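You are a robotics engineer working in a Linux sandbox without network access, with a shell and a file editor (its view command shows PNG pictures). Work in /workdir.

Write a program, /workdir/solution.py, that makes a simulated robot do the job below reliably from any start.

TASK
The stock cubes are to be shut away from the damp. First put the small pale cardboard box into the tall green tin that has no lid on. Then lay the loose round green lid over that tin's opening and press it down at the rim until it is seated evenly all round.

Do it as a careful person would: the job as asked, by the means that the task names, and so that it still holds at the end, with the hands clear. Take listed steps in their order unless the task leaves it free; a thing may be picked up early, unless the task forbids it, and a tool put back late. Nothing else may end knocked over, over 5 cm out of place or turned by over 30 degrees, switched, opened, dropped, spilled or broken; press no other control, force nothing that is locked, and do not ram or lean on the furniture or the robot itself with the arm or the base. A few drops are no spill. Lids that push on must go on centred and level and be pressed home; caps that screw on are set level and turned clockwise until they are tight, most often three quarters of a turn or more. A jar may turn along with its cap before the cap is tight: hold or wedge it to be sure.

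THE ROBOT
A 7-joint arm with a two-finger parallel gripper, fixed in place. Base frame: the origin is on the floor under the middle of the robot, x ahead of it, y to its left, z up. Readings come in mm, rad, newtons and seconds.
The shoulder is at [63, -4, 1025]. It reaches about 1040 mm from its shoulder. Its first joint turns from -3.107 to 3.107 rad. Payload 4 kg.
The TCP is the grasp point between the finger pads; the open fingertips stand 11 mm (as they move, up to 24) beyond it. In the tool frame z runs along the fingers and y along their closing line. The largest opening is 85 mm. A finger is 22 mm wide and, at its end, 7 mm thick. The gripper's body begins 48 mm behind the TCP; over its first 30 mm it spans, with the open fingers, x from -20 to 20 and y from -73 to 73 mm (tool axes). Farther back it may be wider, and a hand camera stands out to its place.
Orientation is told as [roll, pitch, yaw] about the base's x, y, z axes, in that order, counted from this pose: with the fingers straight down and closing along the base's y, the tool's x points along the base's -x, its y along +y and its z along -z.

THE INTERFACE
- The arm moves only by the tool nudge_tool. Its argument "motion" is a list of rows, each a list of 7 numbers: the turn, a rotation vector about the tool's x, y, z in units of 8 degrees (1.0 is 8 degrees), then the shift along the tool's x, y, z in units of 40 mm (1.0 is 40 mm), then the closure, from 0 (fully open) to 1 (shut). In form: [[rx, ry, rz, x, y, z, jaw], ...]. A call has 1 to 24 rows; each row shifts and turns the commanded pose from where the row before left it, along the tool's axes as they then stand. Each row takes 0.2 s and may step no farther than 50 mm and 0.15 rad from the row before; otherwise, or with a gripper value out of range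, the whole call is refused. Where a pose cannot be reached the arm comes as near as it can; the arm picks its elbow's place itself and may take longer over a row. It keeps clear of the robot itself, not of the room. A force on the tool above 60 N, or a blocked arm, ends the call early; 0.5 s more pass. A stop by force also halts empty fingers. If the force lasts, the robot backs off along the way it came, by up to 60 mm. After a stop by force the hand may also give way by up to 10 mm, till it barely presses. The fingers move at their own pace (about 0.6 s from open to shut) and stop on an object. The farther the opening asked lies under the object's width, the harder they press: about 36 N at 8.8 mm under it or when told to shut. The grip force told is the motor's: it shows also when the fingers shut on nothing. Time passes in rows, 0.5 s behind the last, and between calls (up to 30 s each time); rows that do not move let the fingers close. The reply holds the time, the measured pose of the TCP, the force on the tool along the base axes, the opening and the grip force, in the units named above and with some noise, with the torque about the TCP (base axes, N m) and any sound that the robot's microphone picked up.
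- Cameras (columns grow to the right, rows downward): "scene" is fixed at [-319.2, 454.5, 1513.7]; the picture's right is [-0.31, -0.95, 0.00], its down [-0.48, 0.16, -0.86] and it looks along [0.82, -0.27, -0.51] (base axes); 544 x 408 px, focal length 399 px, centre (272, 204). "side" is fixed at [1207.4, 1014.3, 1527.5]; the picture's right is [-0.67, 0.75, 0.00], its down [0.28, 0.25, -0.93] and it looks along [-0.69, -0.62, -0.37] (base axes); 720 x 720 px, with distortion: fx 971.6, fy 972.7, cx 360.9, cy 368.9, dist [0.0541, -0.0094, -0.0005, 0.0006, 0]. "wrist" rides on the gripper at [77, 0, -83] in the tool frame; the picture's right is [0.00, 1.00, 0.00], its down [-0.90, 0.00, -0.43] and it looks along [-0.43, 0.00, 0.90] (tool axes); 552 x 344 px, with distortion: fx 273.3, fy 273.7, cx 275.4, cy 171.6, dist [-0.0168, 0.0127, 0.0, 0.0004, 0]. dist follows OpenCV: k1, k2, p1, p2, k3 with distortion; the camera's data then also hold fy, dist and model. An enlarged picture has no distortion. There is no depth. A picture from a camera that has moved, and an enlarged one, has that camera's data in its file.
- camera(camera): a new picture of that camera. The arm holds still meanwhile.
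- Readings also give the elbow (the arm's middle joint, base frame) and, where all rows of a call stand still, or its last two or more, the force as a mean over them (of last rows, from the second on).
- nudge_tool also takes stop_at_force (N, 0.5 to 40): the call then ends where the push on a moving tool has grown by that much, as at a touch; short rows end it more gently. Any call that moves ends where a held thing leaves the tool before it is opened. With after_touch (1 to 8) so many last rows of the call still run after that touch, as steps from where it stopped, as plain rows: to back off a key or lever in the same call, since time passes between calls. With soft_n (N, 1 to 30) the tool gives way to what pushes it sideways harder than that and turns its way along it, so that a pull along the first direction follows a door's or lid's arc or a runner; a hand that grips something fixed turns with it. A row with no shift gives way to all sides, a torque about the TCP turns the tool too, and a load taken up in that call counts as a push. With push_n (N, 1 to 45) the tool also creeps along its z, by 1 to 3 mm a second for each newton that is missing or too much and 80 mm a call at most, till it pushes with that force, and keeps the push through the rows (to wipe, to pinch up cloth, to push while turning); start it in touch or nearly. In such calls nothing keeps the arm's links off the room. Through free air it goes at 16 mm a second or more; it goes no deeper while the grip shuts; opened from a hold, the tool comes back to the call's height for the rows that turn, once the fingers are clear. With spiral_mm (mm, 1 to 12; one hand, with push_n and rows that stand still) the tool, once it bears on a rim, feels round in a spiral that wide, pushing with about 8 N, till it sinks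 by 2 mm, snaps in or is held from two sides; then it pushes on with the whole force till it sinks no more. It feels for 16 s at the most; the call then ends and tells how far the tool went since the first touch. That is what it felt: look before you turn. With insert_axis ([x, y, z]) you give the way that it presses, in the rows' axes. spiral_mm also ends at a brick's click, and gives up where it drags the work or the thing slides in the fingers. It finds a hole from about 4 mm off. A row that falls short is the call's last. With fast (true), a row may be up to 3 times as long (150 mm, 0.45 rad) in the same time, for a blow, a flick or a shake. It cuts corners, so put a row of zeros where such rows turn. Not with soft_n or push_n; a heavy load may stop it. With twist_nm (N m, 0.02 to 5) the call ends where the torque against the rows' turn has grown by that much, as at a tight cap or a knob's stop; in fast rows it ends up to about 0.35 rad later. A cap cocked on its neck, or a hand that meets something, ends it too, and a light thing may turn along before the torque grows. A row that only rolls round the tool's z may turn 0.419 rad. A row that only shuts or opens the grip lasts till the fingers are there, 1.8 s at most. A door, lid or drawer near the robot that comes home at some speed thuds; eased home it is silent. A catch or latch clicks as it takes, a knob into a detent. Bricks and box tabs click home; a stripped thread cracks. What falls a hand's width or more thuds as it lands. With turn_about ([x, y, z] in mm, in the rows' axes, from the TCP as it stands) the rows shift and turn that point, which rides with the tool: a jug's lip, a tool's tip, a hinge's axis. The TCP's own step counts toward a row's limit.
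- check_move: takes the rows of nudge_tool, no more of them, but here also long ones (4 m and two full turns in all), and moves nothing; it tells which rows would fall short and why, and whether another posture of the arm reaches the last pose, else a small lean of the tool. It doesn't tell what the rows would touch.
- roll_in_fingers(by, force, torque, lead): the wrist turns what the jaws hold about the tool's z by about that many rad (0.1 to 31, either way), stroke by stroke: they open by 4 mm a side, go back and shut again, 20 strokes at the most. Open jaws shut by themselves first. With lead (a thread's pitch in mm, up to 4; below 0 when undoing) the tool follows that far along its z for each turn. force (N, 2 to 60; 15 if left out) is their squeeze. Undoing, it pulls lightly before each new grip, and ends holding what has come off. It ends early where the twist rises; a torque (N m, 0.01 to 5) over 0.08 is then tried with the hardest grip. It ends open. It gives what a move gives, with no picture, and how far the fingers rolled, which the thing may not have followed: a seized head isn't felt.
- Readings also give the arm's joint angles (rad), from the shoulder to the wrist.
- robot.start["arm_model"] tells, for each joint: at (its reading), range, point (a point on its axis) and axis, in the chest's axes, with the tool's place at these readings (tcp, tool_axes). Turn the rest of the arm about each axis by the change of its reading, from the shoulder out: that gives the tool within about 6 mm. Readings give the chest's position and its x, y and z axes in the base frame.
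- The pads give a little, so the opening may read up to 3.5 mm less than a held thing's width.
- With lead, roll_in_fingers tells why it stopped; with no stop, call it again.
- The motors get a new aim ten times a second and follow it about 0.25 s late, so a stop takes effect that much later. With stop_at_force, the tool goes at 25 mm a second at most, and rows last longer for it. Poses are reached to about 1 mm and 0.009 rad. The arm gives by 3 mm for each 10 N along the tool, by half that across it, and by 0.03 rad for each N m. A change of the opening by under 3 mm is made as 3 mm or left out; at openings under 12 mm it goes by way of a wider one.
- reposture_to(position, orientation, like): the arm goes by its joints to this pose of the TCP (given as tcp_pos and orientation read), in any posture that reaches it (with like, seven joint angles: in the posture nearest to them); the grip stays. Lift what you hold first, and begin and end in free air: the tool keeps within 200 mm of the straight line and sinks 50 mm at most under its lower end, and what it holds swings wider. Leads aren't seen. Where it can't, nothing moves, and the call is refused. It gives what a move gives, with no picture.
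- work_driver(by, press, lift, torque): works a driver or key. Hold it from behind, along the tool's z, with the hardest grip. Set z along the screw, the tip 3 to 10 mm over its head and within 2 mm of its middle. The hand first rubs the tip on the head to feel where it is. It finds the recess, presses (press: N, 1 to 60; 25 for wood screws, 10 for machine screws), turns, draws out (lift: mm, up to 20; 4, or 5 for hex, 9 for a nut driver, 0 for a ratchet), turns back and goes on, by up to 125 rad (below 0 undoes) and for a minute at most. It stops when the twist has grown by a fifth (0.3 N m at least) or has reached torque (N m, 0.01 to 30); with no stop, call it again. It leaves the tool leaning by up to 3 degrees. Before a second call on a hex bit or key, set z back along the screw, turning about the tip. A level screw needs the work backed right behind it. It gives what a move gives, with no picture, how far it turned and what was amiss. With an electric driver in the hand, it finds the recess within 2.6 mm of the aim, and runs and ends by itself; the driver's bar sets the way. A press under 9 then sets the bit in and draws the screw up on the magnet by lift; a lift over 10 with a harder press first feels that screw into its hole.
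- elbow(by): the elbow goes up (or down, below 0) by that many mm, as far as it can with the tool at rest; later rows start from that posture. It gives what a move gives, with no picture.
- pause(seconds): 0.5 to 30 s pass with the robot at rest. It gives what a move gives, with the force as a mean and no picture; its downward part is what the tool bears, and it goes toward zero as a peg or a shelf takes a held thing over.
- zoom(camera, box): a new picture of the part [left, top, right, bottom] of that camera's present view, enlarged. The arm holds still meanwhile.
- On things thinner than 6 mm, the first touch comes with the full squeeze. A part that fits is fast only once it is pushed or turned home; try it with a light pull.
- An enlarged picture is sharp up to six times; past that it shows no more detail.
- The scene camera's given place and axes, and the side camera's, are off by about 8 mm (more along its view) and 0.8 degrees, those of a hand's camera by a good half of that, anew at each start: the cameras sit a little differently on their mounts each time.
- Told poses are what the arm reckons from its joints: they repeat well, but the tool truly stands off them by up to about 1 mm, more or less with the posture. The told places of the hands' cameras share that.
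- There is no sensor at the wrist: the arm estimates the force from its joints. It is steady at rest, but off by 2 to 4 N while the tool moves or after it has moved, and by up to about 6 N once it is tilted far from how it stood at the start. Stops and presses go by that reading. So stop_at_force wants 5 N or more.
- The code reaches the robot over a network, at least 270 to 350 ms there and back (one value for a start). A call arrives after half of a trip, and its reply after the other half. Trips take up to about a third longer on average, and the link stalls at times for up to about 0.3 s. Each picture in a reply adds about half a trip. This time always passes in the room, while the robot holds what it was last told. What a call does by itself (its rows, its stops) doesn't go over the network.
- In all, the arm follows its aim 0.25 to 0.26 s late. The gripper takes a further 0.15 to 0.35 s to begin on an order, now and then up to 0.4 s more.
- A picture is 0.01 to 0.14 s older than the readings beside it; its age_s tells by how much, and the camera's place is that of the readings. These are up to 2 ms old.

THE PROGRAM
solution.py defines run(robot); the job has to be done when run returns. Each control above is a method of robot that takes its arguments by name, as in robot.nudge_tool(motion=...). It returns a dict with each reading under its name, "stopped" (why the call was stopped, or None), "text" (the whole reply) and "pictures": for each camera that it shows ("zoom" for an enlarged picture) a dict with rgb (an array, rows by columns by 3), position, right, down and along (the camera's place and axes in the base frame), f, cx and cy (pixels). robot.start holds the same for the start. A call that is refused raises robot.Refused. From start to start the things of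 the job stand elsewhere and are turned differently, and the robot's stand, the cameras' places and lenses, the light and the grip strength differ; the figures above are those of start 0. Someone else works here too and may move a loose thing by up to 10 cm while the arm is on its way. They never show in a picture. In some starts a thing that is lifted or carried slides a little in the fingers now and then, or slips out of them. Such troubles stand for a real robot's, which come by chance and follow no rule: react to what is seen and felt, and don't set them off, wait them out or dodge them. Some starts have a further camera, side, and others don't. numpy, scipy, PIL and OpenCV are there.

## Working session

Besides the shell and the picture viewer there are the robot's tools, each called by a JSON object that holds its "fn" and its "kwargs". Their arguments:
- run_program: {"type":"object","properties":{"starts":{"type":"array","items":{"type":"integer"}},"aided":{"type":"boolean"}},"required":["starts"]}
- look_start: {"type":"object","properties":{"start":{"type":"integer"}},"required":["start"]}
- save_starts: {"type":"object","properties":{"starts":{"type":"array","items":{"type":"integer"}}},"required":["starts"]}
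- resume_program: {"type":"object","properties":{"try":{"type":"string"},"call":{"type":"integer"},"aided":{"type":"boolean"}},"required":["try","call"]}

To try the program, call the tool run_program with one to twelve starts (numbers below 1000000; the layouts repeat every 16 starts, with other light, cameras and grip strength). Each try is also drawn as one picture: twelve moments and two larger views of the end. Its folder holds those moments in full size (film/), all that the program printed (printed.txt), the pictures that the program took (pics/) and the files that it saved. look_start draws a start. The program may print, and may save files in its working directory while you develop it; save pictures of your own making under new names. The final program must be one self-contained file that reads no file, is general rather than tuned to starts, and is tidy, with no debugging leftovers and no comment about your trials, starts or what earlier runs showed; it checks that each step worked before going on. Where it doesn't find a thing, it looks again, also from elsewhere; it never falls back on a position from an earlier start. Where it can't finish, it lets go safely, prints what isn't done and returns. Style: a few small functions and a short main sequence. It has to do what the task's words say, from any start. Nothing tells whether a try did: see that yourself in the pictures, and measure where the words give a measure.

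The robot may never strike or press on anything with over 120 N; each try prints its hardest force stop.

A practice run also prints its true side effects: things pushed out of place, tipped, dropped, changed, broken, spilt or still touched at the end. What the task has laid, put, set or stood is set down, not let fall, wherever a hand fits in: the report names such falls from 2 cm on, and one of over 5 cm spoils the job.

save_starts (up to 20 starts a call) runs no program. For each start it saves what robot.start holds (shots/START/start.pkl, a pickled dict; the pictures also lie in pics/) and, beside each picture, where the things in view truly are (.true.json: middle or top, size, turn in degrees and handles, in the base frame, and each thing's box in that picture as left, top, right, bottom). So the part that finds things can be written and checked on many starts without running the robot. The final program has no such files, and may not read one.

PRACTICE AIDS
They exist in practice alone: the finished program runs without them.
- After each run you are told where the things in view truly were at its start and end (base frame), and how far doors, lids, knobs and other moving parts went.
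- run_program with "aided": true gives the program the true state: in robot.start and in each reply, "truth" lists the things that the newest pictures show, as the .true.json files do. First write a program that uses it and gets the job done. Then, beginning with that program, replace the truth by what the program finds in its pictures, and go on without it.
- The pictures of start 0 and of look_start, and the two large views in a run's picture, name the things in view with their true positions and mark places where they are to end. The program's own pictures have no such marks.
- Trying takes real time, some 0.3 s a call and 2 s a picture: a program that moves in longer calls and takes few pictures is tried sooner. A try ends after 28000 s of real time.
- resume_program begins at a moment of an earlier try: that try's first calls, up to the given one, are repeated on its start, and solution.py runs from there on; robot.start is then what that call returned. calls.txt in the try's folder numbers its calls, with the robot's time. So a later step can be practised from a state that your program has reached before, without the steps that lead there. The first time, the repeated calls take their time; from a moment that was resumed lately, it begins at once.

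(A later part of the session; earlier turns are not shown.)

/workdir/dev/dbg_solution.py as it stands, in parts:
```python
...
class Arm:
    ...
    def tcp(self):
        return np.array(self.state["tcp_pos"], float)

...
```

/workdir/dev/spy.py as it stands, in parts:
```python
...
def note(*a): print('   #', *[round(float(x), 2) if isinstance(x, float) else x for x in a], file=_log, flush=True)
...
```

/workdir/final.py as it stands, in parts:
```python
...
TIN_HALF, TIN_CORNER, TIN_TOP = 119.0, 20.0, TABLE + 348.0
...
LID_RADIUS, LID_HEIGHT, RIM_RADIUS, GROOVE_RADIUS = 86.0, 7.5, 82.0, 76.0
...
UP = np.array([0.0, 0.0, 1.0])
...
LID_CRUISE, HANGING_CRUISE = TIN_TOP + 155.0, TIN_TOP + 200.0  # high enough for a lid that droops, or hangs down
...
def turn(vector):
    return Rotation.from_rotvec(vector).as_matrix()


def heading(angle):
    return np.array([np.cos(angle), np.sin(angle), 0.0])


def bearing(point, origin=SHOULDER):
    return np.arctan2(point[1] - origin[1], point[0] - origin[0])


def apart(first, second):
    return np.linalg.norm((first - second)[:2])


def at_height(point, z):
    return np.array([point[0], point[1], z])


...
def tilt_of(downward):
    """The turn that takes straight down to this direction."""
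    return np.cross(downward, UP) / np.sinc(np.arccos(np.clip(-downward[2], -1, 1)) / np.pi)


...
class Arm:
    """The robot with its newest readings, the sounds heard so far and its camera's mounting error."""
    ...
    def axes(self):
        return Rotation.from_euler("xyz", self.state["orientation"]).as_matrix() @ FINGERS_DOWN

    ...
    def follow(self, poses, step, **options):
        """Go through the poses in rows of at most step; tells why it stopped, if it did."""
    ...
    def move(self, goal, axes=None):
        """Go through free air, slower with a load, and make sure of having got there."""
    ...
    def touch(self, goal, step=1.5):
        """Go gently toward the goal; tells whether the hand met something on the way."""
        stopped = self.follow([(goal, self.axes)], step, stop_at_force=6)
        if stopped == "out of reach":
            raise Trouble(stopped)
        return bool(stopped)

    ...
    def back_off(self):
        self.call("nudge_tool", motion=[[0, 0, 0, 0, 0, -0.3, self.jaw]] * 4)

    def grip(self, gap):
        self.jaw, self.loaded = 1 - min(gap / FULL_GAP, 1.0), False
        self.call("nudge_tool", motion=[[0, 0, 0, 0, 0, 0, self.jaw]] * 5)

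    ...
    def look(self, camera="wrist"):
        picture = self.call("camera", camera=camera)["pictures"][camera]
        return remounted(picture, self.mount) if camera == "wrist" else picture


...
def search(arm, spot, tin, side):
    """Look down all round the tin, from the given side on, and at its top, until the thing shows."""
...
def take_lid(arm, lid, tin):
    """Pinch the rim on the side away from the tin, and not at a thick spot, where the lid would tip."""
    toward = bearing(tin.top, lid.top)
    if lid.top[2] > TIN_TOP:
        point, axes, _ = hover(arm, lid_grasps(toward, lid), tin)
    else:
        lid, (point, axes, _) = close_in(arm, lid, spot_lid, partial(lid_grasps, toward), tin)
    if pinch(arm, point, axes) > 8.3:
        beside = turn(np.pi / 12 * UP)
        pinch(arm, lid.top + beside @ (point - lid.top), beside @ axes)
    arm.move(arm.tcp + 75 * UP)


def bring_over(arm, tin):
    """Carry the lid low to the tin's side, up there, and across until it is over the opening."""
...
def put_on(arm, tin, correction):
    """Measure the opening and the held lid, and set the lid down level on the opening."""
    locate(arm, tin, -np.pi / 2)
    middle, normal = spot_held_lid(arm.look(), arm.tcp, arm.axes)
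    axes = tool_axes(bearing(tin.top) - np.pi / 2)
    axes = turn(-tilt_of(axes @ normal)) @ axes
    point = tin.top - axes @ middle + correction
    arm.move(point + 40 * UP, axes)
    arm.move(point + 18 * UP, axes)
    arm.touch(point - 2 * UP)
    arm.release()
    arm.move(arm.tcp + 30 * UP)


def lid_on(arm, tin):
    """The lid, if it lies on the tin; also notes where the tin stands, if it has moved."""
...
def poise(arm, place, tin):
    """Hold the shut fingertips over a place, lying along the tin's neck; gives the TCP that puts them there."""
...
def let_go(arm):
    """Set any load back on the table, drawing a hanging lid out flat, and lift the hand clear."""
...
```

{"fn": "resume_program", "kwargs": {"try": "091_start2111", "call": 93, "aided": true}}

```text
start 2111: the program ran to its end; ended at 197 s after 1 calls; force stops 0; side effects: old tin/cap is still touched; picture: runs/099_start2111/film.png
truly, at the start (base frame, mm): stock cube box middle [637.0, 173.0, 756.0], turned 145.0 degrees; stained cracker tin middle [465.0, 342.0, 894.0], turned -31.0 degrees
truly, at the end (base frame, mm): stock cube box middle [462.0, 344.0, 760.0], turned 155.0 degrees; stained cracker tin middle [465.0, 342.0, 894.0], turned -31.0 degrees; stained tin lid middle [467.0, 339.0, 1070.0], turned -125.0 degrees; drying rice cake middle [636.0, 461.0, 727.0], turned -159.0 degrees; drying rice cake middle [680.0, 417.0, 728.0], turned 59.0 degrees; drying rice cake middle [591.0, 507.0, 727.0], turned 109.0 degrees; drying rice cake middle [546.0, 551.0, 727.0], turned 153.0 degrees
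{'time': 196.4, 'tcp_pos': [505.8, 302.4, 1091.8], 'orientation': [0.002, 0.011, -2.354], 'finger_gap': 0.0, 'force': [0.2, -0.8, 13.7], 'joint angles': [0.581, 0.557, -0.026, 0.953, 0.014, 1.621, 0.183], 'elbow': [249.1, 117.8, 1382.2], 'stopped': None}
[('ker tin', [465.0, 342.0, 894.0], -31.0, 0), ('tin lid', [467.0, 339.0, 1070.0], -125.0, 2)]
```

```bash
cd /workdir; cp final_v2.py solution.py; ls -d runs/* | tail -3
```

```text
runs/097_start2111
runs/098_start2111
runs/099_start2111
```

```bash
cd /workdir; cat > dev/t_slide.py <<'E'

def slide_in(arm, edge, tin):
    """Push the lid by its overhanging edge until that edge is at this place."""
    outward = heading(bearing(edge, tin.top))
    arm.touch(poise(arm, edge + 22 * outward, tin) - 3 * UP)
    beside = arm.tcp + 3 * UP
    arm.follow([(beside, arm.axes), (beside - 18 * outward, arm.axes), (beside, arm.axes)], 2)
    arm.back_off()


def rel(arm):
    arm.look("scene"); t = {x["name"].split()[-1]: x for x in arm.state["truth"]}
    if "lid" not in t or "tin" not in t: return None
    return (np.array(t["lid"]["centre"]) - t["tin"]["centre"]).tolist(), t["lid"]["tilt"], t["tin"]["centre"][:2]


def shut_tin(arm, tin):
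    rng = np.random.default_rng(int(abs(tin.top[0] * 1000)))
    on_top = None
    for k in range(9):
        try:
            lid = lid_on(arm, tin) or search(arm, spot_lid, tin, 1)
            take_lid(arm, lid, tin)
            bring_over(arm, tin)
            a = rng.uniform(0, 6.3); off = (3, 4, 6, 9, 13)[k % 5] * heading(a)
            put_on(arm, tin, off)
            lid = lid_on(arm, tin)
            before = rel(arm)
            arm.grip(0)
            direction = bearing(lid.top, tin.top)
            slide_in(arm, tin.top + LID_RADIUS * heading(direction), tin)
            seen = (lid.top - tin.top)[:2]
            lid_on(arm, tin)
            note("RESULT", off[:2].round(0), "seen", seen, before, "->", rel(arm))
        except Trouble as t:
            note("RESULT trouble", t); let_go(arm)
E
cat final.py dev/t_slide.py dev/spy.py > solution.py
```

```text
(no output)
```

{"fn": "run_program", "kwargs": {"starts": [2113,2114,2116,2120], "aided": true}}

```text
start 2113: the program crashed; ended at 342 s after 157 calls; force stops 0; side effects: old tin tipped; old tin/cap on the floor; old tin was pushed out of place; old tin is still touched; picture: runs/100_start2113/film.png
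truly, at the start (base frame, mm): stock cube box middle [660.0, 154.0, 756.0], turned -156.0 degrees; stained cracker tin middle [458.0, 307.0, 894.0], turned -17.0 degrees
truly, at the end (base frame, mm): stock cube box middle [281.0, 179.0, 668.0], turned 138.0 degrees; stained cracker tin middle [276.0, 140.0, 843.0], turned -42.0 degrees
truly, parts that move: dial turns from 0 (shut) to 355 (open) degrees: 0 at the start, 0 to 0 on the way, 0 at the end
Traceback (most recent call last):
  File "solution.py", line 942, in _run
    return _main(spy)
  File "solution.py", line 871, in run
    persist(step, arm, tin)
    ~~~~~~~^^^^^^^^^^^^^^^^
  File "solution.py", line 858, in persist
    return step(arm, tin)
  File "solution.py", line 898, in shut_tin
    take_lid(arm, lid, tin)
    ~~~~~~~~^^^^^^^^^^^^^^^
  File "solution.py", line 707, in take_lid
    toward = bearing(tin.top, lid.top)
                              ^^^^^^^
AttributeError: 'NoneType' object has no attribute 'top'

start 2114: the program ran to its end; ended at 661 s after 354 calls; force stops 0; side effects: none; picture: runs/100_start2114/film.png
truly, at the start (base frame, mm): stock cube box middle [576.0, 213.0, 756.0], turned -34.0 degrees; stained cracker tin middle [453.0, 382.0, 894.0], turned 135.0 degrees
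truly, at the end (base frame, mm): stock cube box middle [427.0, 386.0, 760.0], turned -21.0 degrees; stained cracker tin middle [432.0, 384.0, 894.0], turned 135.0 degrees; stained tin lid middle [436.0, 386.0, 1069.0], turned -30.0 degrees
truly, parts that move: dial turns from 0 (shut) to 355 (open) degrees: 0 at the start, 0 to 0 on the way, 0 at the end
The box is in the tin, and the lid is seated all round.

start 2116: the program ran to its end; ended at 779 s after 400 calls; force stops 0; side effects: none; picture: runs/100_start2116/film.png
truly, at the start (base frame, mm): stock cube box middle [712.0, 149.0, 756.0], turned -12.0 degrees; stained cracker tin middle [480.0, 231.0, 894.0], turned -132.0 degrees
truly, at the end (base frame, mm): stock cube box middle [461.0, 183.0, 760.0], turned 87.0 degrees; stained cracker tin middle [431.0, 253.0, 894.0], turned -1.0 degrees; stained tin lid middle [432.0, 249.0, 1069.0], turned 137.0 degrees
truly, parts that move: dial turns from 0 (shut) to 355 (open) degrees: 0 at the start, 0 to 0 on the way, 0 at the end
The box is in the tin, and the lid is seated all round.

start 2120: the program ran to its end; ended at 777 s after 411 calls; force stops 0; side effects: none; picture: runs/100_start2120/film.png
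truly, at the start (base frame, mm): stock cube box middle [687.0, 169.0, 756.0], turned -117.0 degrees; stained cracker tin middle [507.0, 330.0, 894.0], turned -22.0 degrees
truly, at the end (base frame, mm): stock cube box middle [494.0, 371.0, 736.0], turned 116.0 degrees; stained cracker tin middle [512.0, 333.0, 894.0], turned -30.0 degrees; stained tin lid middle [506.0, 333.0, 1069.0], turned 173.0 degrees
truly, parts that move: dial turns from 0 (shut) to 355 (open) degrees: 0 at the start, 0 to 0 on the way, 0 at the end
The box is in the tin, and the lid is seated all round.
```

```bash
cd /workdir; cp final_v2.py solution.py; n=$(ls -d runs/* | tail -1 | cut -c6-8); for d in runs/${n}_*; do echo $d; grep RESULT $d/log.txt | sed -e 's/   # RESULT//' -e 's/\.0//g' -e 's/  */ /g' | cut -c1-200; done
```

```text
runs/100_start2113
 trouble the load slipped out of the fingers
 [-0. -4.] seen [ 0. -6.] ([0, -4, 175], 3, [458, 307]) -> ([1, -4, 175], 3, [458, 313])
 trouble the load slipped out of the fingers
runs/100_start2114
 [ 1. -3.] seen [ 1.5 -4.5] ([1, -4, 175], 2, [453, 382]) -> ([1, -4, 175], 2, [451, 387])
 [-3. 2.] seen [-4.5 1.5] ([-4, 1, 176], 2, [455, 386]) -> ([0, -1, 174], 0, [455, 386])
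 [ 3. -5.] seen [ 3. -6.] ([2, -5, 175], 4, [455, 386]) -> ([3, -4, 175], 3, [453, 388])
 [-9. -3.] seen [-7.5 -4.5] ([-7, -3, 176], 4, [455, 386]) -> ([-4, -2, 175], 3, [457, 386])
 [13. -3.] seen [13.5 0. ] ([11, -1, 176], 9, [452, 387]) -> ([9, 0, 174], 9, [438, 386])
 [-3. 0.] seen [-3. -1.5] ([-4, -1, 176], 2, [438, 386]) -> ([0, 0, 174], 0, [438, 386])
 [3. 2.] seen [4.5 1.5] ([4, 2, 175], 3, [437, 386]) -> ([4, 2, 175], 3, [432, 384])
 trouble the fingers did not close on the thing
 trouble the fingers did not close on the thing
runs/100_start2116
 [2. 2.] seen [3. 1.5] ([2, 2, 176], 1, [480, 231]) -> ([0, 0, 174], 0, [480, 231])
 [ 0. -4.] seen [ 1.5 -6. ] ([1, -4, 175], 3, [477, 232]) -> ([1, -4, 175], 3, [475, 239])
 trouble the load slipped out of the fingers
 [ 4. -8.] seen [ 3. -9.] ([2, -8, 175], 4, [422, 253]) -> ([1, -4, 175], 3, [420, 260])
 trouble the fingers did not close on the thing
 [ 3. -0.] seen [1.5 0. ] ([0, 0, 174], 0, [427, 260]) -> ([0, 0, 174], 0, [427, 260])
 [1. 4.] seen [0. 3.] ([-1, 3, 176], 2, [424, 250]) -> ([0, 0, 174], 0, [424, 250])
 [-1. -6.] seen [-4.5 -4.5] ([-1, -6, 175], 4, [425, 249]) -> ([0, -4, 175], 3, [428, 253])
 [-1. -9.] seen [ 1.5 -13.5] ([0, -9, 175], 6, [431, 248]) -> ([1, -4, 175], 3, [431, 253])
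runs/100_start2120
 [-3. 2.] seen [-3. 3.] ([-3, 3, 175], 3, [507, 330]) -> ([-3, 3, 175], 3, [511, 326])
 [ 4. -1.] seen [ 4.5 -3. ] ([5, -3, 175], 3, [511, 331]) -> ([4, -2, 175], 3, [505, 334])
 [4. 5.] seen [3. 3.] ([2, 2, 175], 2, [509, 336]) -> ([0, 0, 174], 0, [509, 336])
 [7. 6.] seen [10.5 7.5] ([7, 5, 175], 7, [510, 341]) -> ([5, 4, 175], 6, [499, 333])
 [ 0. 13.] seen [ 1.5 15. ] ([1, 12, 176], 8, [499, 334]) -> ([1, 4, 175], 3, [498, 330])
 [-3. -0.] seen [-4.5 -1.5] ([-5, -2, 175], 3, [490, 327]) -> ([-4, -2, 175], 3, [498, 331])
 [-1. 4.] seen [-1.5 4.5] ([-2, 3, 176], 2, [496, 329]) -> ([0, -1, 174], 0, [496, 329])
 [-6. 2.] seen [-7.5 1.5] ([-7, 2, 175], 4, [496, 333]) -> ([-5, 2, 175], 4, [505, 332])
 [-9. -2.] seen [-9. -1.5] ([-8, -1, 175], 6, [505, 332]) -> ([-6, 0, 175], 4, [512, 333])
```

```bash
cd /workdir; for s in 2113 2116; do grep -n -B7 "RESULT trouble the load" runs/100_start$s/log.txt | tail -8 | sed -e 's/persist\/shut_tin\///' | cut -c1-250; echo; done
cat > dev/t_lift.py <<'E'

MODE = "@MODE@"
def rel(arm):
    arm.look("scene"); t = {x["name"].split()[-1]: x for x in arm.state["truth"]}
    return [(k, t[k]["centre"], t[k]["yaw"], t[k]["tilt"]) for k in ("tin", "lid") if k in t], arm.state["finger_gap"]
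def run(robot):
    arm = Arm(robot); arm.jaw = 1.0
    print(rel(arm))
    p, a = arm.tcp, arm.axes
    tip = p + 19 * a[:, 2]
    def pose(ang, up, back=0):
        b = turn(ang * np.cross(a[:, 1], UP)) @ a
        return tip - 19 * b[:, 2] + up * UP - back * a[:, 1], b
    ways = dict(straight=[pose(0, 10), pose(0, 25), pose(0, 45), pose(0, 75)],
                back=[pose(0, 3, 10), pose(0, 25, 10), pose(0, 45, 10), pose(0, 75, 10)],
                tilt=[pose(0.35, 5), pose(0.35, 25), pose(0.35, 45), pose(0.35, 75)])
    for w in ways[MODE]:
        arm.follow([w], 5); print(np.round(arm.tcp - p), arm.state["force"], rel(arm))
E
cat > dev/mklift.sh <<'E'
cat final.py dev/t_lift.py | sed "s/@MODE@/$1/" > solution.py
E
sh dev/mklift.sh straight
```

```text
118-116 238.3 put_on/locate/aim/travel/move nudge {'motion': 24} [377.3, 346.8, 1226.5] [0.053, -0.003, -0.722] F [0.6, 0.6, 0.9] gap 2.9 28.1 J [0.7, 0.4, -0.3, 0.8, 0.2, 1.9, 1.5]  
119-117 243.9 put_on/locate/aim/travel/move nudge {'motion': 24} [82.8, 468.9, 1226.5] [0.052, -0.003, -0.023] F [0.8, 1.1, -0.2] gap 2.9 28.2 J [1.3, 0.4, -0.6, 0.8, 0.3, 1.9, 1.4]  
120-118 245.5 put_on/locate/aim/travel/move nudge {'motion': 4} [28.3, 468.3, 1226.6] [0.059, -0.005, 0.092] F [1.0, 0.9, -0.2] gap 2.9 27.8 J [1.4, 0.4, -0.6, 0.8, 0.3, 1.9, 1.4]  
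121-119 247.3 put_on/locate/aim/travel/move elbow {'by': 100} [28.0, 468.2, 1226.8] [0.059, -0.006, 0.095] F [0.5, 1.5, 0.2] gap 2.9 28.1 J [1.6, 0.4, -0.2, 0.8, 0.1, 1.9, 1.5]  ['out of reach, approached as far as the arm can: row 1']
122-120 put_on/locate/look camera {'camera': 'wrist'}  [('box', [285.0, 182.0, 670.0], 140.0, 52), ('tin', [277.0, 143.0, 845.0], -40.0, 38), ('lid', [36.0, 477.0, 1125.0], -18.0, 83)]
123-121 253.5 put_on/locate/aim/travel/move nudge {'motion': 24} [357.1, 363.1, 1225.5] [0.052, 0.003, -0.66] F [-2.0, 2.0, 0.9] gap 2.9 27.6 J [0.9, 0.4, 0.0, 0.8, -0.0, 1.9, 1.6]  
124-122 257.4 put_on/locate/aim/travel/move nudge {'motion': 24} [491.5, 181.2, 1225.9] [0.047, -0.002, -1.156] F [0.2, 2.4, 1.6] gap 0.0 23.5 J [0.5, 0.4, 0.2, 0.8, -0.1, 1.9, 1.7] stopped in row 16: the held thing left the tool; the commanded pose 
125:   # RESULT trouble the load slipped out of the fingers

131-129 263.1 take_lid/pinch/touch nudge {'motion': 14, 'stop_at_force': 6} [548.4, 195.1, 1093.1] [-0.002, 0.0, 1.112] F [0.2, -0.4, -0.6] gap 28.1 0.1 J [0.5, 0.5, 0.3, 1.0, -0.2, 1.6, -2.3]  
132-130 265.4 take_lid/pinch/take/grip nudge {'motion': 5} [548.4, 197.4, 1093.5] [0.002, -0.003, 1.103] F [1.0, 2.7, 0.0] gap 7.0 39.3 J [0.5, 0.5, 0.3, 1.0, -0.2, 1.6, -2.3]  
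133-131 267.1 take_lid/move nudge {'motion': 4} [547.5, 196.1, 1176.9] [-0.009, -0.014, 1.11] F [1.5, 1.5, 1.9] gap 6.7 38.9 J [0.5, 0.6, 0.3, 0.7, -0.2, 1.9, -2.3]  
134-132 268.1 take_lid/move nudge {'motion': 1} [549.5, 197.2, 1163.8] [0.016, 0.01, 1.108] F [0.5, 0.4, 1.5] gap 5.5 37.1 J [0.5, 0.6, 0.3, 0.7, -0.2, 1.9, -2.3]  
135-133 269.2 take_lid/move nudge {'motion': 1} [548.1, 197.7, 1168.0] [-0.003, 0.002, 1.1] F [0.3, 0.6, 1.8] gap 5.5 37.6 J [0.5, 0.6, 0.3, 0.7, -0.2, 1.9, -2.3]  
136-134 270.2 bring_over/move nudge {'motion': 1} [548.2, 197.3, 1168.1] [-0.002, 0.0, 1.1] F [-0.2, 0.7, 1.5] gap 5.5 36.5 J [0.5, 0.6, 0.3, 0.7, -0.2, 1.9, -2.3]  
137-135 274.3 put_on/locate/aim/travel/move nudge {'motion': 24} [514.0, 209.4, 1189.8] [-0.021, 0.023, 2.871] F [-0.5, -1.3, -1.9] gap 0.0 31.3 J [0.4, 0.5, 0.0, 0.8, -0.0, 1.9, -0.7] stopped in row 17: the held thing left the tool; the commanded po
138:   # RESULT trouble the load slipped out of the fingers
```

{"fn": "resume_program", "kwargs": {"try": "091_start2111", "call": 107, "aided": true}}

```text
start 2111: the program ran to its end; ended at 238 s after 9 calls; force stops 0; side effects: old tin/cap is still touched; picture: runs/101_start2111/film.png
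truly, at the start (base frame, mm): stock cube box middle [637.0, 173.0, 756.0], turned 145.0 degrees; stained cracker tin middle [465.0, 342.0, 894.0], turned -31.0 degrees
truly, at the end (base frame, mm): stock cube box middle [481.0, 327.0, 761.0], turned 158.0 degrees; stained cracker tin middle [486.0, 326.0, 895.0], turned -27.0 degrees; stained tin lid middle [475.0, 330.0, 1103.0], turned -119.0 degrees
([('tin', [467.0, 338.0, 894.0], -31.0, 0), ('lid', [469.0, 334.0, 1069.0], -121.0, 3)], 7.6)
[ 0. -1.  6.] [0.0, 2.4, -7.9] ([('tin', [472.0, 334.0, 898.0], -30.0, 2), ('lid', [469.0, 332.0, 1073.0], -120.0, 4)], 7.1)
[ 1.  0. 27.] [0.0, 1.4, -9.8] ([('tin', [492.0, 328.0, 911.0], -30.0, 8), ('lid', [470.0, 332.0, 1085.0], -120.0, 10)], 7.1)
[ 1. -1. 52.] [4.6, 1.4, 1.5] ([('tin', [507.0, 324.0, 916.0], -30.0, 11), ('lid', [475.0, 331.0, 1098.0], -120.0, 19)], 7.1)
[-2. -1. 67.] [1.7, -0.5, 0.5] ([('tin', [486.0, 326.0, 895.0], -27.0, 1), ('lid', [475.0, 330.0, 1103.0], -119.0, 26)], 7.1)
```

```bash
cd /workdir; sh dev/mklift.sh tilt
```

```text
(no output)
```

{"fn": "resume_program", "kwargs": {"try": "091_start2111", "call": 107, "aided": true}}

```text
start 2111: the program ran to its end; ended at 236 s after 9 calls; force stops 0; side effects: old tin/cap is still touched; picture: runs/102_start2111/film.png
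truly, at the start (base frame, mm): stock cube box middle [637.0, 173.0, 756.0], turned 145.0 degrees; stained cracker tin middle [465.0, 342.0, 894.0], turned -31.0 degrees
truly, at the end (base frame, mm): stained cracker tin middle [465.0, 337.0, 894.0], turned -31.0 degrees; stained tin lid middle [466.0, 331.0, 1073.0], turned -120.0 degrees; drying rice cake middle [680.0, 417.0, 728.0], turned 59.0 degrees; drying rice cake middle [636.0, 461.0, 727.0], turned -159.0 degrees; drying rice cake middle [722.0, 375.0, 727.0], turned -56.0 degrees; drying rice cake middle [591.0, 507.0, 727.0], turned 109.0 degrees; drying rice cake middle [723.0, 461.0, 727.0], turned -147.0 degrees; drying rice cake middle [679.0, 501.0, 727.0], turned -150.0 degrees; drying rice cake middle [546.0, 551.0, 727.0], turned 153.0 degrees; drying rice cake middle [770.0, 414.0, 728.0], turned -167.0 degrees
([('tin', [467.0, 338.0, 894.0], -31.0, 0), ('lid', [469.0, 334.0, 1069.0], -121.0, 3)], 7.6)
[ 3. -1.  0.] [0.7, 4.7, -1.4] ([('tin', [467.0, 337.0, 894.0], -31.0, 0), ('lid', [468.0, 333.0, 1069.0], -121.0, 3)], 7.1)
[ 3. -2.  0.] [2.3, 4.3, 0.0] ([('tin', [467.0, 337.0, 894.0], -31.0, 0), ('lid', [468.0, 333.0, 1069.0], -121.0, 3)], 7.1)
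[ 2. -3.  1.] [2.7, 2.0, -3.7] ([('tin', [466.0, 337.0, 894.0], -31.0, 0), ('lid', [467.0, 332.0, 1070.0], -121.0, 3)], 7.1)
[ 1. -3.  6.] [4.8, 1.3, -0.3] ([('tin', [465.0, 337.0, 894.0], -31.0, 0), ('lid', [466.0, 331.0, 1073.0], -120.0, 4)], 7.1)
```

```bash
cd /workdir; sh dev/mklift.sh back
```

```text
(no output)
```

{"fn": "resume_program", "kwargs": {"try": "091_start2111", "call": 107, "aided": true}}

```text
start 2111: the program ran to its end; ended at 238 s after 9 calls; force stops 0; side effects: old tin/cap is still touched; picture: runs/103_start2111/film.png
truly, at the start (base frame, mm): stock cube box middle [637.0, 173.0, 756.0], turned 145.0 degrees; stained cracker tin middle [465.0, 342.0, 894.0], turned -31.0 degrees
truly, at the end (base frame, mm): stock cube box middle [480.0, 322.0, 760.0], turned 151.0 degrees; stained cracker tin middle [486.0, 319.0, 894.0], turned -34.0 degrees; stained tin lid middle [482.0, 328.0, 1098.0], turned -119.0 degrees
([('tin', [467.0, 338.0, 894.0], -31.0, 0), ('lid', [469.0, 334.0, 1069.0], -121.0, 3)], 7.6)
[ 9. -3.  0.] [-2.7, 1.5, -2.9] ([('tin', [477.0, 333.0, 894.0], -30.0, 0), ('lid', [478.0, 329.0, 1069.0], -120.0, 3)], 7.1)
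[11. -3. 27.] [1.1, 0.9, -7.8] ([('tin', [503.0, 325.0, 911.0], -30.0, 8), ('lid', [481.0, 329.0, 1085.0], -120.0, 10)], 7.1)
[10. -4. 51.] [4.8, -0.5, 1.8] ([('tin', [486.0, 319.0, 894.0], -34.0, 0), ('lid', [482.0, 327.0, 1095.0], -120.0, 19)], 7.1)
[ 7. -3. 56.] [1.4, 1.5, -0.6] ([('tin', [486.0, 319.0, 894.0], -34.0, 0), ('lid', [482.0, 328.0, 1098.0], -119.0, 22)], 7.1)
```

```bash
cd /workdir; cp final_v2.py solution.py
```

```text
(no output)
```

```bash
cd /workdir; python3 - <<'E'
s=open('final.py').read()
def sub(a,b):
    global s
    assert s.count(a)==1,(a,s.count(a)); s=s.replace(a,b)
sub('''    arm.move(arm.tcp + 75 * UP)
''','''    if lid.top[2] > TIN_TOP:
        arm.follow([(arm.tcp + 60 * UP, arm.axes)], 3)  # slowly, for a cocked lid may cling to the neck
        arm.move(at_height(arm.tcp, LID_CRUISE))
    else:
        arm.move(arm.tcp + 75 * UP)
''')
sub('''    axes = turn(-tilt_of(axes @ normal)) @ axes
''','''    axes = turn(OVER[0] * np.cross(axes[:, 1], UP)) @ turn(-tilt_of(axes @ normal)) @ axes
''')
sub('''    point = tin.top - axes @ middle + correction
''','''    point = tin.top - axes @ middle + correction + OVER[0] * LID_RADIUS * UP
''')
open('dev/exp.py','w').write(s)
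E
cat > dev/t_lay.py <<'E'

OVER = [0.0]
def rel(arm):
    arm.look("scene"); t = {x["name"].split()[-1]: x for x in arm.state["truth"]}
    if "lid" not in t or "tin" not in t: return None
    return np.array(t["lid"]["centre"]), t["lid"]["tilt"], np.array(t["tin"]["centre"])
_sh = spot_held_lid
LAST = {}
def spot_held_lid(picture, tcp, axes):
    m, n = _sh(picture, tcp, axes); LAST["droop"] = -np.degrees(np.arctan2(n[1], n[2]))
    t = {x["name"].split()[-1]: x for x in LAST["arm"].state["truth"]}
    LAST["tin"] = np.array(t["tin"]["centre"]) if "tin" in t else None
    LAST["err"] = (tcp + axes @ m - t["lid"]["centre"]) @ axes if "lid" in t else np.zeros(3)
    return m, n
def shut_tin(arm, tin):
    LAST["arm"] = arm
    overs = @OVERS@
    prev = None
    for k in range(12):
        try:
            lid = lid_on(arm, tin) or search(arm, spot_lid, tin, 1)
            if lid is None: return
            take_lid(arm, lid, tin)
            bring_over(arm, tin)
            OVER[0] = overs[k % len(overs)]
            put_on(arm, tin, np.zeros(3))
            frame = turn((bearing(tin.top)) * UP)
            lid_on(arm, tin)
            l, tilt, t = rel(arm)
            t0 = LAST["tin"] if LAST["tin"] is not None else t
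            note("RESULT", OVER[0], round(LAST["droop"]), *((l - t) @ frame).round(1), tilt, *((t - t0) @ frame)[:2].round(1),
                 round(apart(t0, prev)) if prev is not None else 0, *LAST["err"][:2].round(1))
            prev = t
        except Trouble as t:
            note("RESULT trouble", t); let_go(arm)
E
cat > dev/lay.py <<'E'
import sys,glob,numpy as np
R=[];T=[]
for n in sys.argv[1:]:
  for d in sorted(glob.glob(f'runs/{n}_start*')):
    for l in open(d+'/log.txt'):
        if 'RESULT' in l:
            v=l.split()[2:]
            if v[0]=='trouble': T.append(d.split('start')[1]+':'+' '.join(v[1:])[:22])
            else: R.append([int(d.split('start')[1])]+[float(x) for x in v])
R=np.array(R); np.set_printoptions(suppress=True,precision=1,linewidth=200)
for o in np.unique(R[:,1]):
    r=R[R[:,1]==o]; bad=r[:,6]>1
    print('over',o,'n',len(r),'cocked',bad.sum(),'mean off',r[:,3:5].mean(0),'sd',r[:,3:5].std(0),'tin shift mean',r[:,7:9].mean(0),'max',np.hypot(*r[:,7:9].T).max().round(1))
    for x in r[bad]: print('    ',x[[0,2,3,4,5,6,7,8,10,11]])
print('tin moved by re-takes',sorted(R[:,9].astype(int).tolist())[-12:]); print(len(T),T)
E
cat dev/exp.py dev/t_lay.py dev/spy.py | sed 's/@OVERS@/[0.0, 0.06, 0.12]/' > solution.py
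```

```text
(no output)
```

{"fn": "run_program", "kwargs": {"starts": [84,90,98,2111,2113,2116,2121,2119], "aided": true}}

```text
start 84: the program ran to its end; ended at 738 s after 357 calls; force stops 0; side effects: old tin/cap was dropped, not set down; picture: runs/104_start84/film.png
truly, at the start (base frame, mm): stock cube box middle [712.0, 149.0, 756.0], turned -12.0 degrees; stained cracker tin middle [480.0, 231.0, 894.0], turned -133.0 degrees
truly, at the end (base frame, mm): stock cube box middle [493.0, 225.0, 760.0], turned -36.0 degrees; stained cracker tin middle [481.0, 233.0, 894.0], turned -134.0 degrees
truly, parts that move: dial turns from 0 (shut) to 355 (open) degrees: 0 at the start, 0 to 0 on the way, 0 at the end
The box is in the tin, and the lid is seated all round.

start 90: the program ran to its end; ended at 736 s after 359 calls; force stops 0; side effects: old tin/cap was dropped, not set down; picture: runs/104_start90/film.png
truly, at the start (base frame, mm): stock cube box middle [710.0, 215.0, 758.0], turned -75.0 degrees; stained cracker tin middle [432.0, 276.0, 894.0], turned 46.0 degrees
truly, at the end (base frame, mm): 
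truly, parts that move: dial turns from 0 (shut) to 355 (open) degrees: 0 at the start, 0 to 0 on the way, 0 at the end
The box is in the tin, and the lid is seated all round.

start 98: the program ran to its end; ended at 645 s after 335 calls; force stops 0; side effects: none; picture: runs/104_start98/film.png
truly, at the start (base frame, mm): stock cube box middle [576.0, 213.0, 756.0], turned -34.0 degrees; stained cracker tin middle [453.0, 382.0, 894.0], turned 135.0 degrees
truly, at the end (base frame, mm): stock cube box middle [461.0, 374.0, 760.0], turned -21.0 degrees; stained cracker tin middle [448.0, 380.0, 894.0], turned 135.0 degrees; stained tin lid middle [478.0, 398.0, 1072.0], turned -43.0 degrees
truly, parts that move: dial turns from 0 (shut) to 355 (open) degrees: 0 at the start, 0 to 0 on the way, 0 at the end
The box is in the tin, and the lid is seated all round.

start 2111: the program ran to its end; ended at 706 s after 372 calls; force stops 0; side effects: none; picture: runs/104_start2111/film.png
truly, at the start (base frame, mm): stock cube box middle [637.0, 173.0, 756.0], turned 145.0 degrees; stained cracker tin middle [465.0, 342.0, 894.0], turned -31.0 degrees
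truly, at the end (base frame, mm): stock cube box middle [463.0, 358.0, 760.0], turned 155.0 degrees; stained cracker tin middle [466.0, 355.0, 894.0], turned -33.0 degrees; stained tin lid middle [466.0, 355.0, 1068.0], turned -123.0 degrees
truly, parts that move: dial turns from 0 (shut) to 355 (open) degrees: 0 at the start, 0 to 0 on the way, 0 at the end
The box is in the tin, and the lid is seated all round.

start 2113: the program ran to its end; ended at 765 s after 338 calls; force stops 0; side effects: none; picture: runs/104_start2113/film.png
truly, at the start (base frame, mm): stock cube box middle [660.0, 154.0, 756.0], turned -156.0 degrees; stained cracker tin middle [458.0, 307.0, 894.0], turned -17.0 degrees
truly, at the end (base frame, mm): 
truly, parts that move: dial turns from 0 (shut) to 355 (open) degrees: 0 at the start, 0 to 0 on the way, 0 at the end; kitchen scale tare button slides from 0 (shut) to 2 (open) mm: -0 at the start, -0 to -0 on the way, -0 at the end
The box is in the tin, and the lid is seated all round.

start 2116: the program ran to its end; ended at 756 s after 385 calls; force stops 0; side effects: none; picture: runs/104_start2116/film.png
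truly, at the start (base frame, mm): stock cube box middle [712.0, 149.0, 756.0], turned -12.0 degrees; stained cracker tin middle [480.0, 231.0, 894.0], turned -132.0 degrees
truly, at the end (base frame, mm): stock cube box middle [474.0, 219.0, 760.0], turned -40.0 degrees; stained cracker tin middle [467.0, 228.0, 894.0], turned -131.0 degrees; stained tin lid middle [467.0, 227.0, 1068.0], turned 104.0 degrees
truly, parts that move: dial turns from 0 (shut) to 355 (open) degrees: 0 at the start, 0 to 0 on the way, 0 at the end
The box is in the tin, and the lid is seated all round.

start 2121: the program ran to its end; ended at 731 s after 352 calls; force stops 0; side effects: none; picture: runs/104_start2121/film.png
truly, at the start (base frame, mm): stock cube box middle [798.0, 116.0, 756.0], turned -28.0 degrees; stained cracker tin middle [566.0, 330.0, 895.0], turned -54.0 degrees
truly, at the end (base frame, mm): stock cube box middle [545.0, 314.0, 736.0], turned -37.0 degrees; stained cracker tin middle [556.0, 314.0, 894.0], turned -58.0 degrees
truly, parts that move: dial turns from 0 (shut) to 355 (open) degrees: 0 at the start, 0 to 0 on the way, 0 at the end; kitchen scale tare button slides from 0 (shut) to 2 (open) mm: -0 at the start, -0 to -0 on the way, -0 at the end
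The box is in the tin, and the lid is seated all round.

start 2119: the program ran to its end; ended at 703 s after 351 calls; force stops 0; side effects: none; picture: runs/104_start2119/film.png
truly, at the start (base frame, mm): stock cube box middle [683.0, 219.0, 756.0], turned -29.0 degrees; stained cracker tin middle [364.0, 371.0, 894.0], turned -146.0 degrees
truly, at the end (base frame, mm): stock cube box middle [357.0, 371.0, 736.0], turned -3.0 degrees; stained cracker tin middle [353.0, 360.0, 894.0], turned -145.0 degrees; stained tin lid middle [354.0, 363.0, 1070.0], turned -174.0 degrees
truly, parts that move: dial turns from 0 (shut) to 355 (open) degrees: 0 at the start, 0 to 0 on the way, 0 at the end
The box is in the tin, and the lid is seated all round.
```

```bash
cd /workdir; cp final_v2.py solution.py; n=$(ls -d runs/* | tail -1 | cut -c6-8); echo $n; python3 dev/lay.py $n
```

```text
104
over 0.0 n 22 cocked 2 mean off [-0.2 -0.3] sd [0.9 1. ] tin shift mean [-0.  0.] max 1.0
     [ 98.   39.   -2.1  -3.6 176.    3.    0.    0.    6.2  20.5]
     [ 98.   41.   -2.8  -1.4 176.    2.    0.    0.   -0.3   2.1]
over 0.06 n 20 cocked 1 mean off [0.1 0.1] sd [1.  0.8] tin shift mean [0. 0.] max 1.4
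     [ 90.    5.    0.4   2.2 176.    2.    0.    0.   -1.1  -0.4]
over 0.12 n 19 cocked 2 mean off [0.6 0.2] sd [1.3 0.8] tin shift mean [0. 0.] max 0.0
     [ 90.   12.    2.6   1.8 175.    2.    0.    0.    0.2   0.5]
     [ 90.   12.    3.4   1.1 175.    2.    0.    0.    0.1   0.7]
tin moved by re-takes [6, 6, 6, 6, 7, 7, 7, 7, 7, 8, 8, 11]
33 ['2113:the load slipped out o', '2113:the fingers did not co', '2113:the fingers did not co', '2113:the fingers did not co', '2113:the fingers did not co', '2113:the fingers did not co', '2113:the fingers did not co', '2113:the fingers did not co', '2113:the fingers did not co', '2113:the fingers did not co', '2113:the fingers did not co', '2119:the load slipped out o', '2119:the load slipped out o', '2119:the load slipped out o', '2119:the load slipped out o', '2121:the load slipped out o', '2121:the load slipped out o', '2121:the load slipped out o', '2121:the hand cannot get at', '2121:the hand cannot get at', '2121:the hand cannot get at', '84:the load slipped out o', '84:the load slipped out o', '84:the load slipped out o', '84:the load slipped out o', '84:the lid does not show ', '84:the lid has tipped ove', '90:the load slipped out o', '90:the load slipped out o', '90:the load slipped out o', '90:the fingers did not co', '98:the load slipped out o', '98:the load slipped out o']
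```

```bash
cd /workdir; cat > dev/lidslips.py <<'E'
import sys,glob,re,numpy as np
from scipy.spatial.transform import Rotation
for n in sys.argv[1:]:
  for d in sorted(glob.glob(f'runs/{n}_start*')):
    try: L=open(d+'/log.txt').read().split('\n')
    except OSError: continue
    tin=None
    for i,l in enumerate(L):
        m=re.search(r"\('tin', (\[.*?\])",l)
        if m: tin=np.array(eval(m.group(1)))
        if 'slipped out' in l and 'shut_tin' in L[i-1]:
            p=L[i-1]; m=re.search(r"\} (\[.*?\]) (\[.*?\]) F",p); tcp=np.array(eval(m.group(1))); y=Rotation.from_euler('xyz',eval(m.group(2))).as_matrix()[:,1]
            out='?'
            for q in L[i+1:]:
                m=re.search(r"\('lid', (\[.*?\]), [-\d.]+, (\d+)\)",q)
                if m: c=np.array(eval(m.group(1))); out=f"r{np.hypot(*(c-tin)[:2]):.0f} z{c[2]:.0f} tilt{m.group(2)}"; break
                if 'slipped' in q: break
            print(n,d.split('start')[1],p.split()[2].replace('persist/shut_tin/','').replace('/travel/move',''),f"z{tcp[2]:.0f} r{np.hypot(*(tcp+86*y-tin)[:2]):.0f} ->",out)
E
python3 dev/lidslips.py 085 086 087 100 104; for s in 84 90; do grep -n -A14 -E "trouble the (lid does not|lid has tipped|fingers did not)" runs/104_start$s/log.txt | grep -v -E "lid_on|search" | sed -e 's/persist\/shut_tin\///' -e 's/ J \[[^]]*\]//' -e "s/('box'[^)]*), //" | cut -c1-200; done
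```

```text
085 68 take_lid/move z820 r321 -> r332 z724 tilt0
085 68 bring_over/move z1072 r279 -> r317 z724 tilt0
085 68 bring_over/move z908 r279 -> r339 z724 tilt0
085 68 bring_over/move z822 r280 -> r296 z724 tilt0
085 70 take_lid/move z822 r315 -> r333 z724 tilt0
085 72 take_lid/move z821 r273 -> r289 z724 tilt0
086 79 bring_over/move z939 r280 -> r380 z724 tilt0
086 81 bring_over/move z1223 r129 -> r298 z724 tilt180
086 84 take_lid/move z814 r323 -> r327 z724 tilt0
087 90 put_on/locate/aim z1216 r62 -> r22 z1071 tilt14
087 90 take_lid/move z1166 r24 -> r39 z1072 tilt0
087 92 take_lid/move z822 r303 -> r314 z724 tilt0
087 98 bring_over/move z987 r279 -> r429 z724 tilt0
100 2113 take_lid/move z821 r351 -> r362 z724 tilt0
100 2113 put_on/locate/aim z1226 r302 -> ?
100 2116 put_on/locate/aim z1190 r114 -> r43 z1070 tilt7
104 2113 put_on/locate/aim z1225 r117 -> r355 z724 tilt180
104 2119 put_on/locate/aim z1225 r59 -> r98 z1072 tilt0
104 2119 take_lid/move z1223 r4 -> r42 z1072 tilt0
104 2119 put_on/move z1156 r21 -> r64 z1072 tilt0
104 2119 put_on/move z1128 r11 -> r13 z1070 tilt8
104 2121 take_lid/move z820 r314 -> r326 z724 tilt0
104 2121 take_lid z1107 r3 -> r7 z1068 tilt0
104 2121 put_on/locate/aim z1225 r58 -> ?
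104 84 bring_over/move z964 r283 -> r420 z724 tilt0
104 84 bring_over/move z1222 r2 -> r374 z724 tilt0
104 84 put_on/touch z1088 r41 -> r7 z1070 tilt2
104 84 take_lid z1140 r4 -> r1 z1069 tilt1
104 90 bring_over/move z1139 r281 -> r450 z724 tilt0
104 90 put_on/locate/aim z1226 r100 -> r103 z1072 tilt0
104 90 put_on/locate/aim z1227 r110 -> r332 z724 tilt180
104 98 take_lid/move z1223 r2 -> r13 z1070 tilt8
104 98 put_on/locate/aim z1224 r43 -> ?
294:   # RESULT trouble the lid does not show clearly in the hand
295-286 570.9 let_go/move nudge {'motion': 2} [471.5, 221.4, 1268.3] [0.159, -0.002, -1.064] F [0.6, 0.7, -0.7] gap 2.7 17.4  
296-287 572.0 let_go/move elbow {'by': 100} [471.5, 221.3, 1268.0] [0.159, -0.002, -1.064] F [0.7, 0.6, -0.5] gap 2.7 17.6  ['out of reach, approached as far as the arm can: row 1']
297-288 577.3 let_go/move nudge {'motion': 21} [180.1, 499.2, 1270.0] [-0.147, 0.169, -2.554] F [0.9, 0.4, -0.1] gap 0.0 17.7 stopped in row 21: the held thing left the tool; the commanded pose is ['h
298-289 579.6 let_go/release/grip nudge {'motion': 5} [180.2, 499.1, 1269.9] [-0.147, 0.169, -2.554] F [0.9, 0.3, 0.0] gap 12.1 0.0  
--
326:   # RESULT trouble the lid has tipped over in the fingers
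327-317 641.1 let_go/move nudge {'motion': 2} [208.0, 467.7, 1268.1] [0.0, 0.187, -1.875] F [1.1, -0.1, -0.2] gap 2.7 17.2  
328-318 644.5 let_go/move nudge {'motion': 13} [56.1, 677.2, 1267.3] [-0.192, 0.545, -1.929] F [1.1, -0.7, 0.1] gap 2.7 16.7  
329-319 646.8 let_go/move nudge {'motion': 14} [56.0, 676.1, 1107.6] [-0.098, 0.281, -1.889] F [0.8, 0.4, 0.6] gap 0.0 18.0 stopped in row 7: the held thing left the tool; the commanded pose is  ['hea
330-320 649.1 let_go/release/grip nudge {'motion': 5} [55.9, 676.1, 1107.4] [-0.098, 0.281, -1.889] F [1.0, 0.2, 0.6] gap 12.1 0.0  
331-321 650.3 let_go/rise/move nudge {'motion': 2} [55.9, 675.6, 1167.5] [-0.111, 0.328, -1.892] F [1.2, -0.2, 0.0] gap 12.1 0.1  
368:   # RESULT trouble the fingers did not come down astride the lid's rim
369-357 731.5 let_go/release/grip nudge {'motion': 5} [717.2, -2.0, 752.6] [0.003, 0.003, 0.566] F [-2.1, -0.1, 0.9] gap 40.3 0.0  
370-358 734.7 let_go/rise/move nudge {'motion': 11} [716.8, -2.1, 1168.0] [-0.161, -0.248, 0.581] F [-1.7, -0.5, 1.6] gap 40.3 0.1  
371-359 735.9 let_go/rise/move elbow {'by': 100} [716.7, -2.0, 1167.8] [-0.161, -0.248, 0.581] F [-1.5, -0.6, 1.6] gap 40.3 0.1  ['out of reach, approached as far as the arm can: row 1']
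```

```bash
cd /workdir; grep -B8 "trouble the load slipped" runs/104_start90/log.txt | tail -9 | sed -e 's/persist\/shut_tin\///' -e 's/ J \[[^]]*\]//' -e "s/('box'[^)]*), //" | cut -c1-190; echo; grep -B9 "trouble the lid does not" runs/104_start84/log.txt | sed -e 's/persist\/shut_tin\///' -e 's/ J \[[^]]*\]//' -e "s/('box'[^)]*), //" | cut -c1-190; echo;  grep -B7 "trouble the lid has tipped" runs/104_start84/log.txt | sed -e 's/persist\/shut_tin\///' -e 's/ J \[[^]]*\]//' -e "s/('box'[^)]*), //" | cut -c1-190
```

```text
323 655.8 take_lid/pinch/move nudge {'motion': 3} [502.8, 290.3, 1111.9] [0.002, -0.002, 1.575] F [-2.1, -2.2, -0.2] gap 28.1 0.0  
324 659.3 take_lid/pinch/touch nudge {'motion': 13, 'stop_at_force': 6} [503.1, 290.6, 1092.1] [0.002, -0.003, 1.572] F [-2.7, -0.5, 1.2] gap 28.1 0.1  
325 661.8 take_lid/pinch/take/grip nudge {'motion': 5} [503.0, 290.6, 1092.5] [0.002, -0.003, 1.585] F [-3.6, -0.8, 0.1] gap 7.7 24.9  
326 666.8 take_lid nudge {'motion': 21} [503.9, 290.1, 1153.8] [0.0, -0.003, 1.571] F [-0.9, 0.8, -1.2] gap 6.7 25.1  ['heard: pop']
327 668.3 take_lid/move nudge {'motion': 3} [504.4, 290.2, 1222.3] [-0.098, -0.061, 1.574] F [0.4, -0.7, -1.6] gap 6.7 24.6  
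328 669.6 bring_over/move nudge {'motion': 2} [505.3, 289.8, 1222.6] [-0.098, -0.071, 1.573] F [-1.1, 0.2, -0.7] gap 6.7 24.9  
329 675.2 put_on/locate/aim/travel/move nudge {'motion': 24} [446.8, 283.4, 1226.2] [0.025, 0.058, -2.091] F [-0.2, -1.3, -0.4] gap 6.7 24.6  
330 676.3 put_on/locate/aim/travel/move nudge {'motion': 11} [443.6, 282.6, 1227.0] [0.033, 0.058, -1.948] F [-1.0, -0.1, -0.6] gap 0.0 19.1 stopped in row 2: the held thing left the tool; t
   # RESULT trouble the load slipped out of the fingers

277 550.9 take_lid/pinch/take/grip nudge {'motion': 5} [562.9, 233.4, 1093.8] [0.0, -0.002, 1.576] F [-3.2, 0.0, -0.3] gap 7.1 21.6  
278 556.0 take_lid nudge {'motion': 21} [563.7, 232.8, 1154.1] [-0.004, -0.001, 1.572] F [1.0, -0.5, -1.1] gap 7.1 21.6  
279 557.4 take_lid/move nudge {'motion': 3} [563.4, 233.4, 1222.9] [-0.148, -0.07, 1.578] F [0.7, -0.2, -1.3] gap 7.1 21.6  
280 558.7 bring_over/move nudge {'motion': 2} [561.3, 233.7, 1222.6] [-0.148, -0.061, 1.578] F [0.8, -0.3, -0.7] gap 7.1 21.5  
281 564.4 put_on/locate/aim/travel/move nudge {'motion': 24} [497.7, 225.3, 1226.2] [0.042, 0.073, -2.133] F [0.0, -0.4, -1.1] gap 6.5 21.2  
282 567.2 put_on/locate/aim/travel/move nudge {'motion': 10} [471.6, 220.2, 1228.2] [0.061, 0.005, -1.063] F [1.1, 0.0, 0.3] gap 2.7 17.2  
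283 568.3 put_on/locate/aim/travel/move elbow {'by': 100} [472.1, 220.7, 1227.7] [0.059, 0.005, -1.066] F [0.9, 0.3, 0.3] gap 2.7 17.3  ['out of reach, approached as far as the arm can: row 
284 put_on/locate/look camera {'camera': 'wrist'}  [('tin', [481.0, 233.0, 894.0], -134.0, 0), ('lid', [479.0, 225.0, 1124.0], 112.0, 83)]
285 put_on/look camera {'camera': 'wrist'}  [('tin', [481.0, 233.0, 894.0], -134.0, 0), ('lid', [479.0, 225.0, 1124.0], 112.0, 83)]
   # RESULT trouble the lid does not show clearly in the hand

310 622.3 take_lid/pinch/grip nudge {'motion': 5} [13.9, 713.1, 746.2] [0.005, 0.002, -2.131] F [0.5, 0.0, -0.3] gap 28.1 0.1  
311 623.8 take_lid/pinch/move nudge {'motion': 3} [4.5, 693.5, 766.5] [-0.003, 0.002, -1.876] F [0.2, -0.2, -0.1] gap 28.1 0.1  
312 627.5 take_lid/pinch/touch nudge {'motion': 14, 'stop_at_force': 6} [3.7, 693.2, 746.6] [-0.003, 0.0, -1.878] F [-0.4, 0.0, 0.7] gap 27.5 0.1  
313 629.8 take_lid/pinch/take/grip nudge {'motion': 5} [3.8, 693.3, 747.0] [-0.002, 0.002, -1.878] F [0.0, 0.0, 1.0] gap 7.1 22.4  
314 631.4 take_lid/move nudge {'motion': 4} [4.4, 694.0, 821.8] [-0.005, 0.0, -1.878] F [-0.1, 0.0, -0.1] gap 7.1 22.0  
315 635.5 bring_over/move nudge {'motion': 16} [210.8, 467.2, 821.6] [-0.002, 0.002, -1.88] F [1.7, -0.4, 0.5] gap 7.1 22.2  
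316 639.8 bring_over/move nudge {'motion': 17} [208.0, 468.0, 1222.7] [0.003, 0.066, -1.875] F [1.3, -0.2, -2.4] gap 2.7 18.1  
   # RESULT trouble the lid has tipped over in the fingers
```

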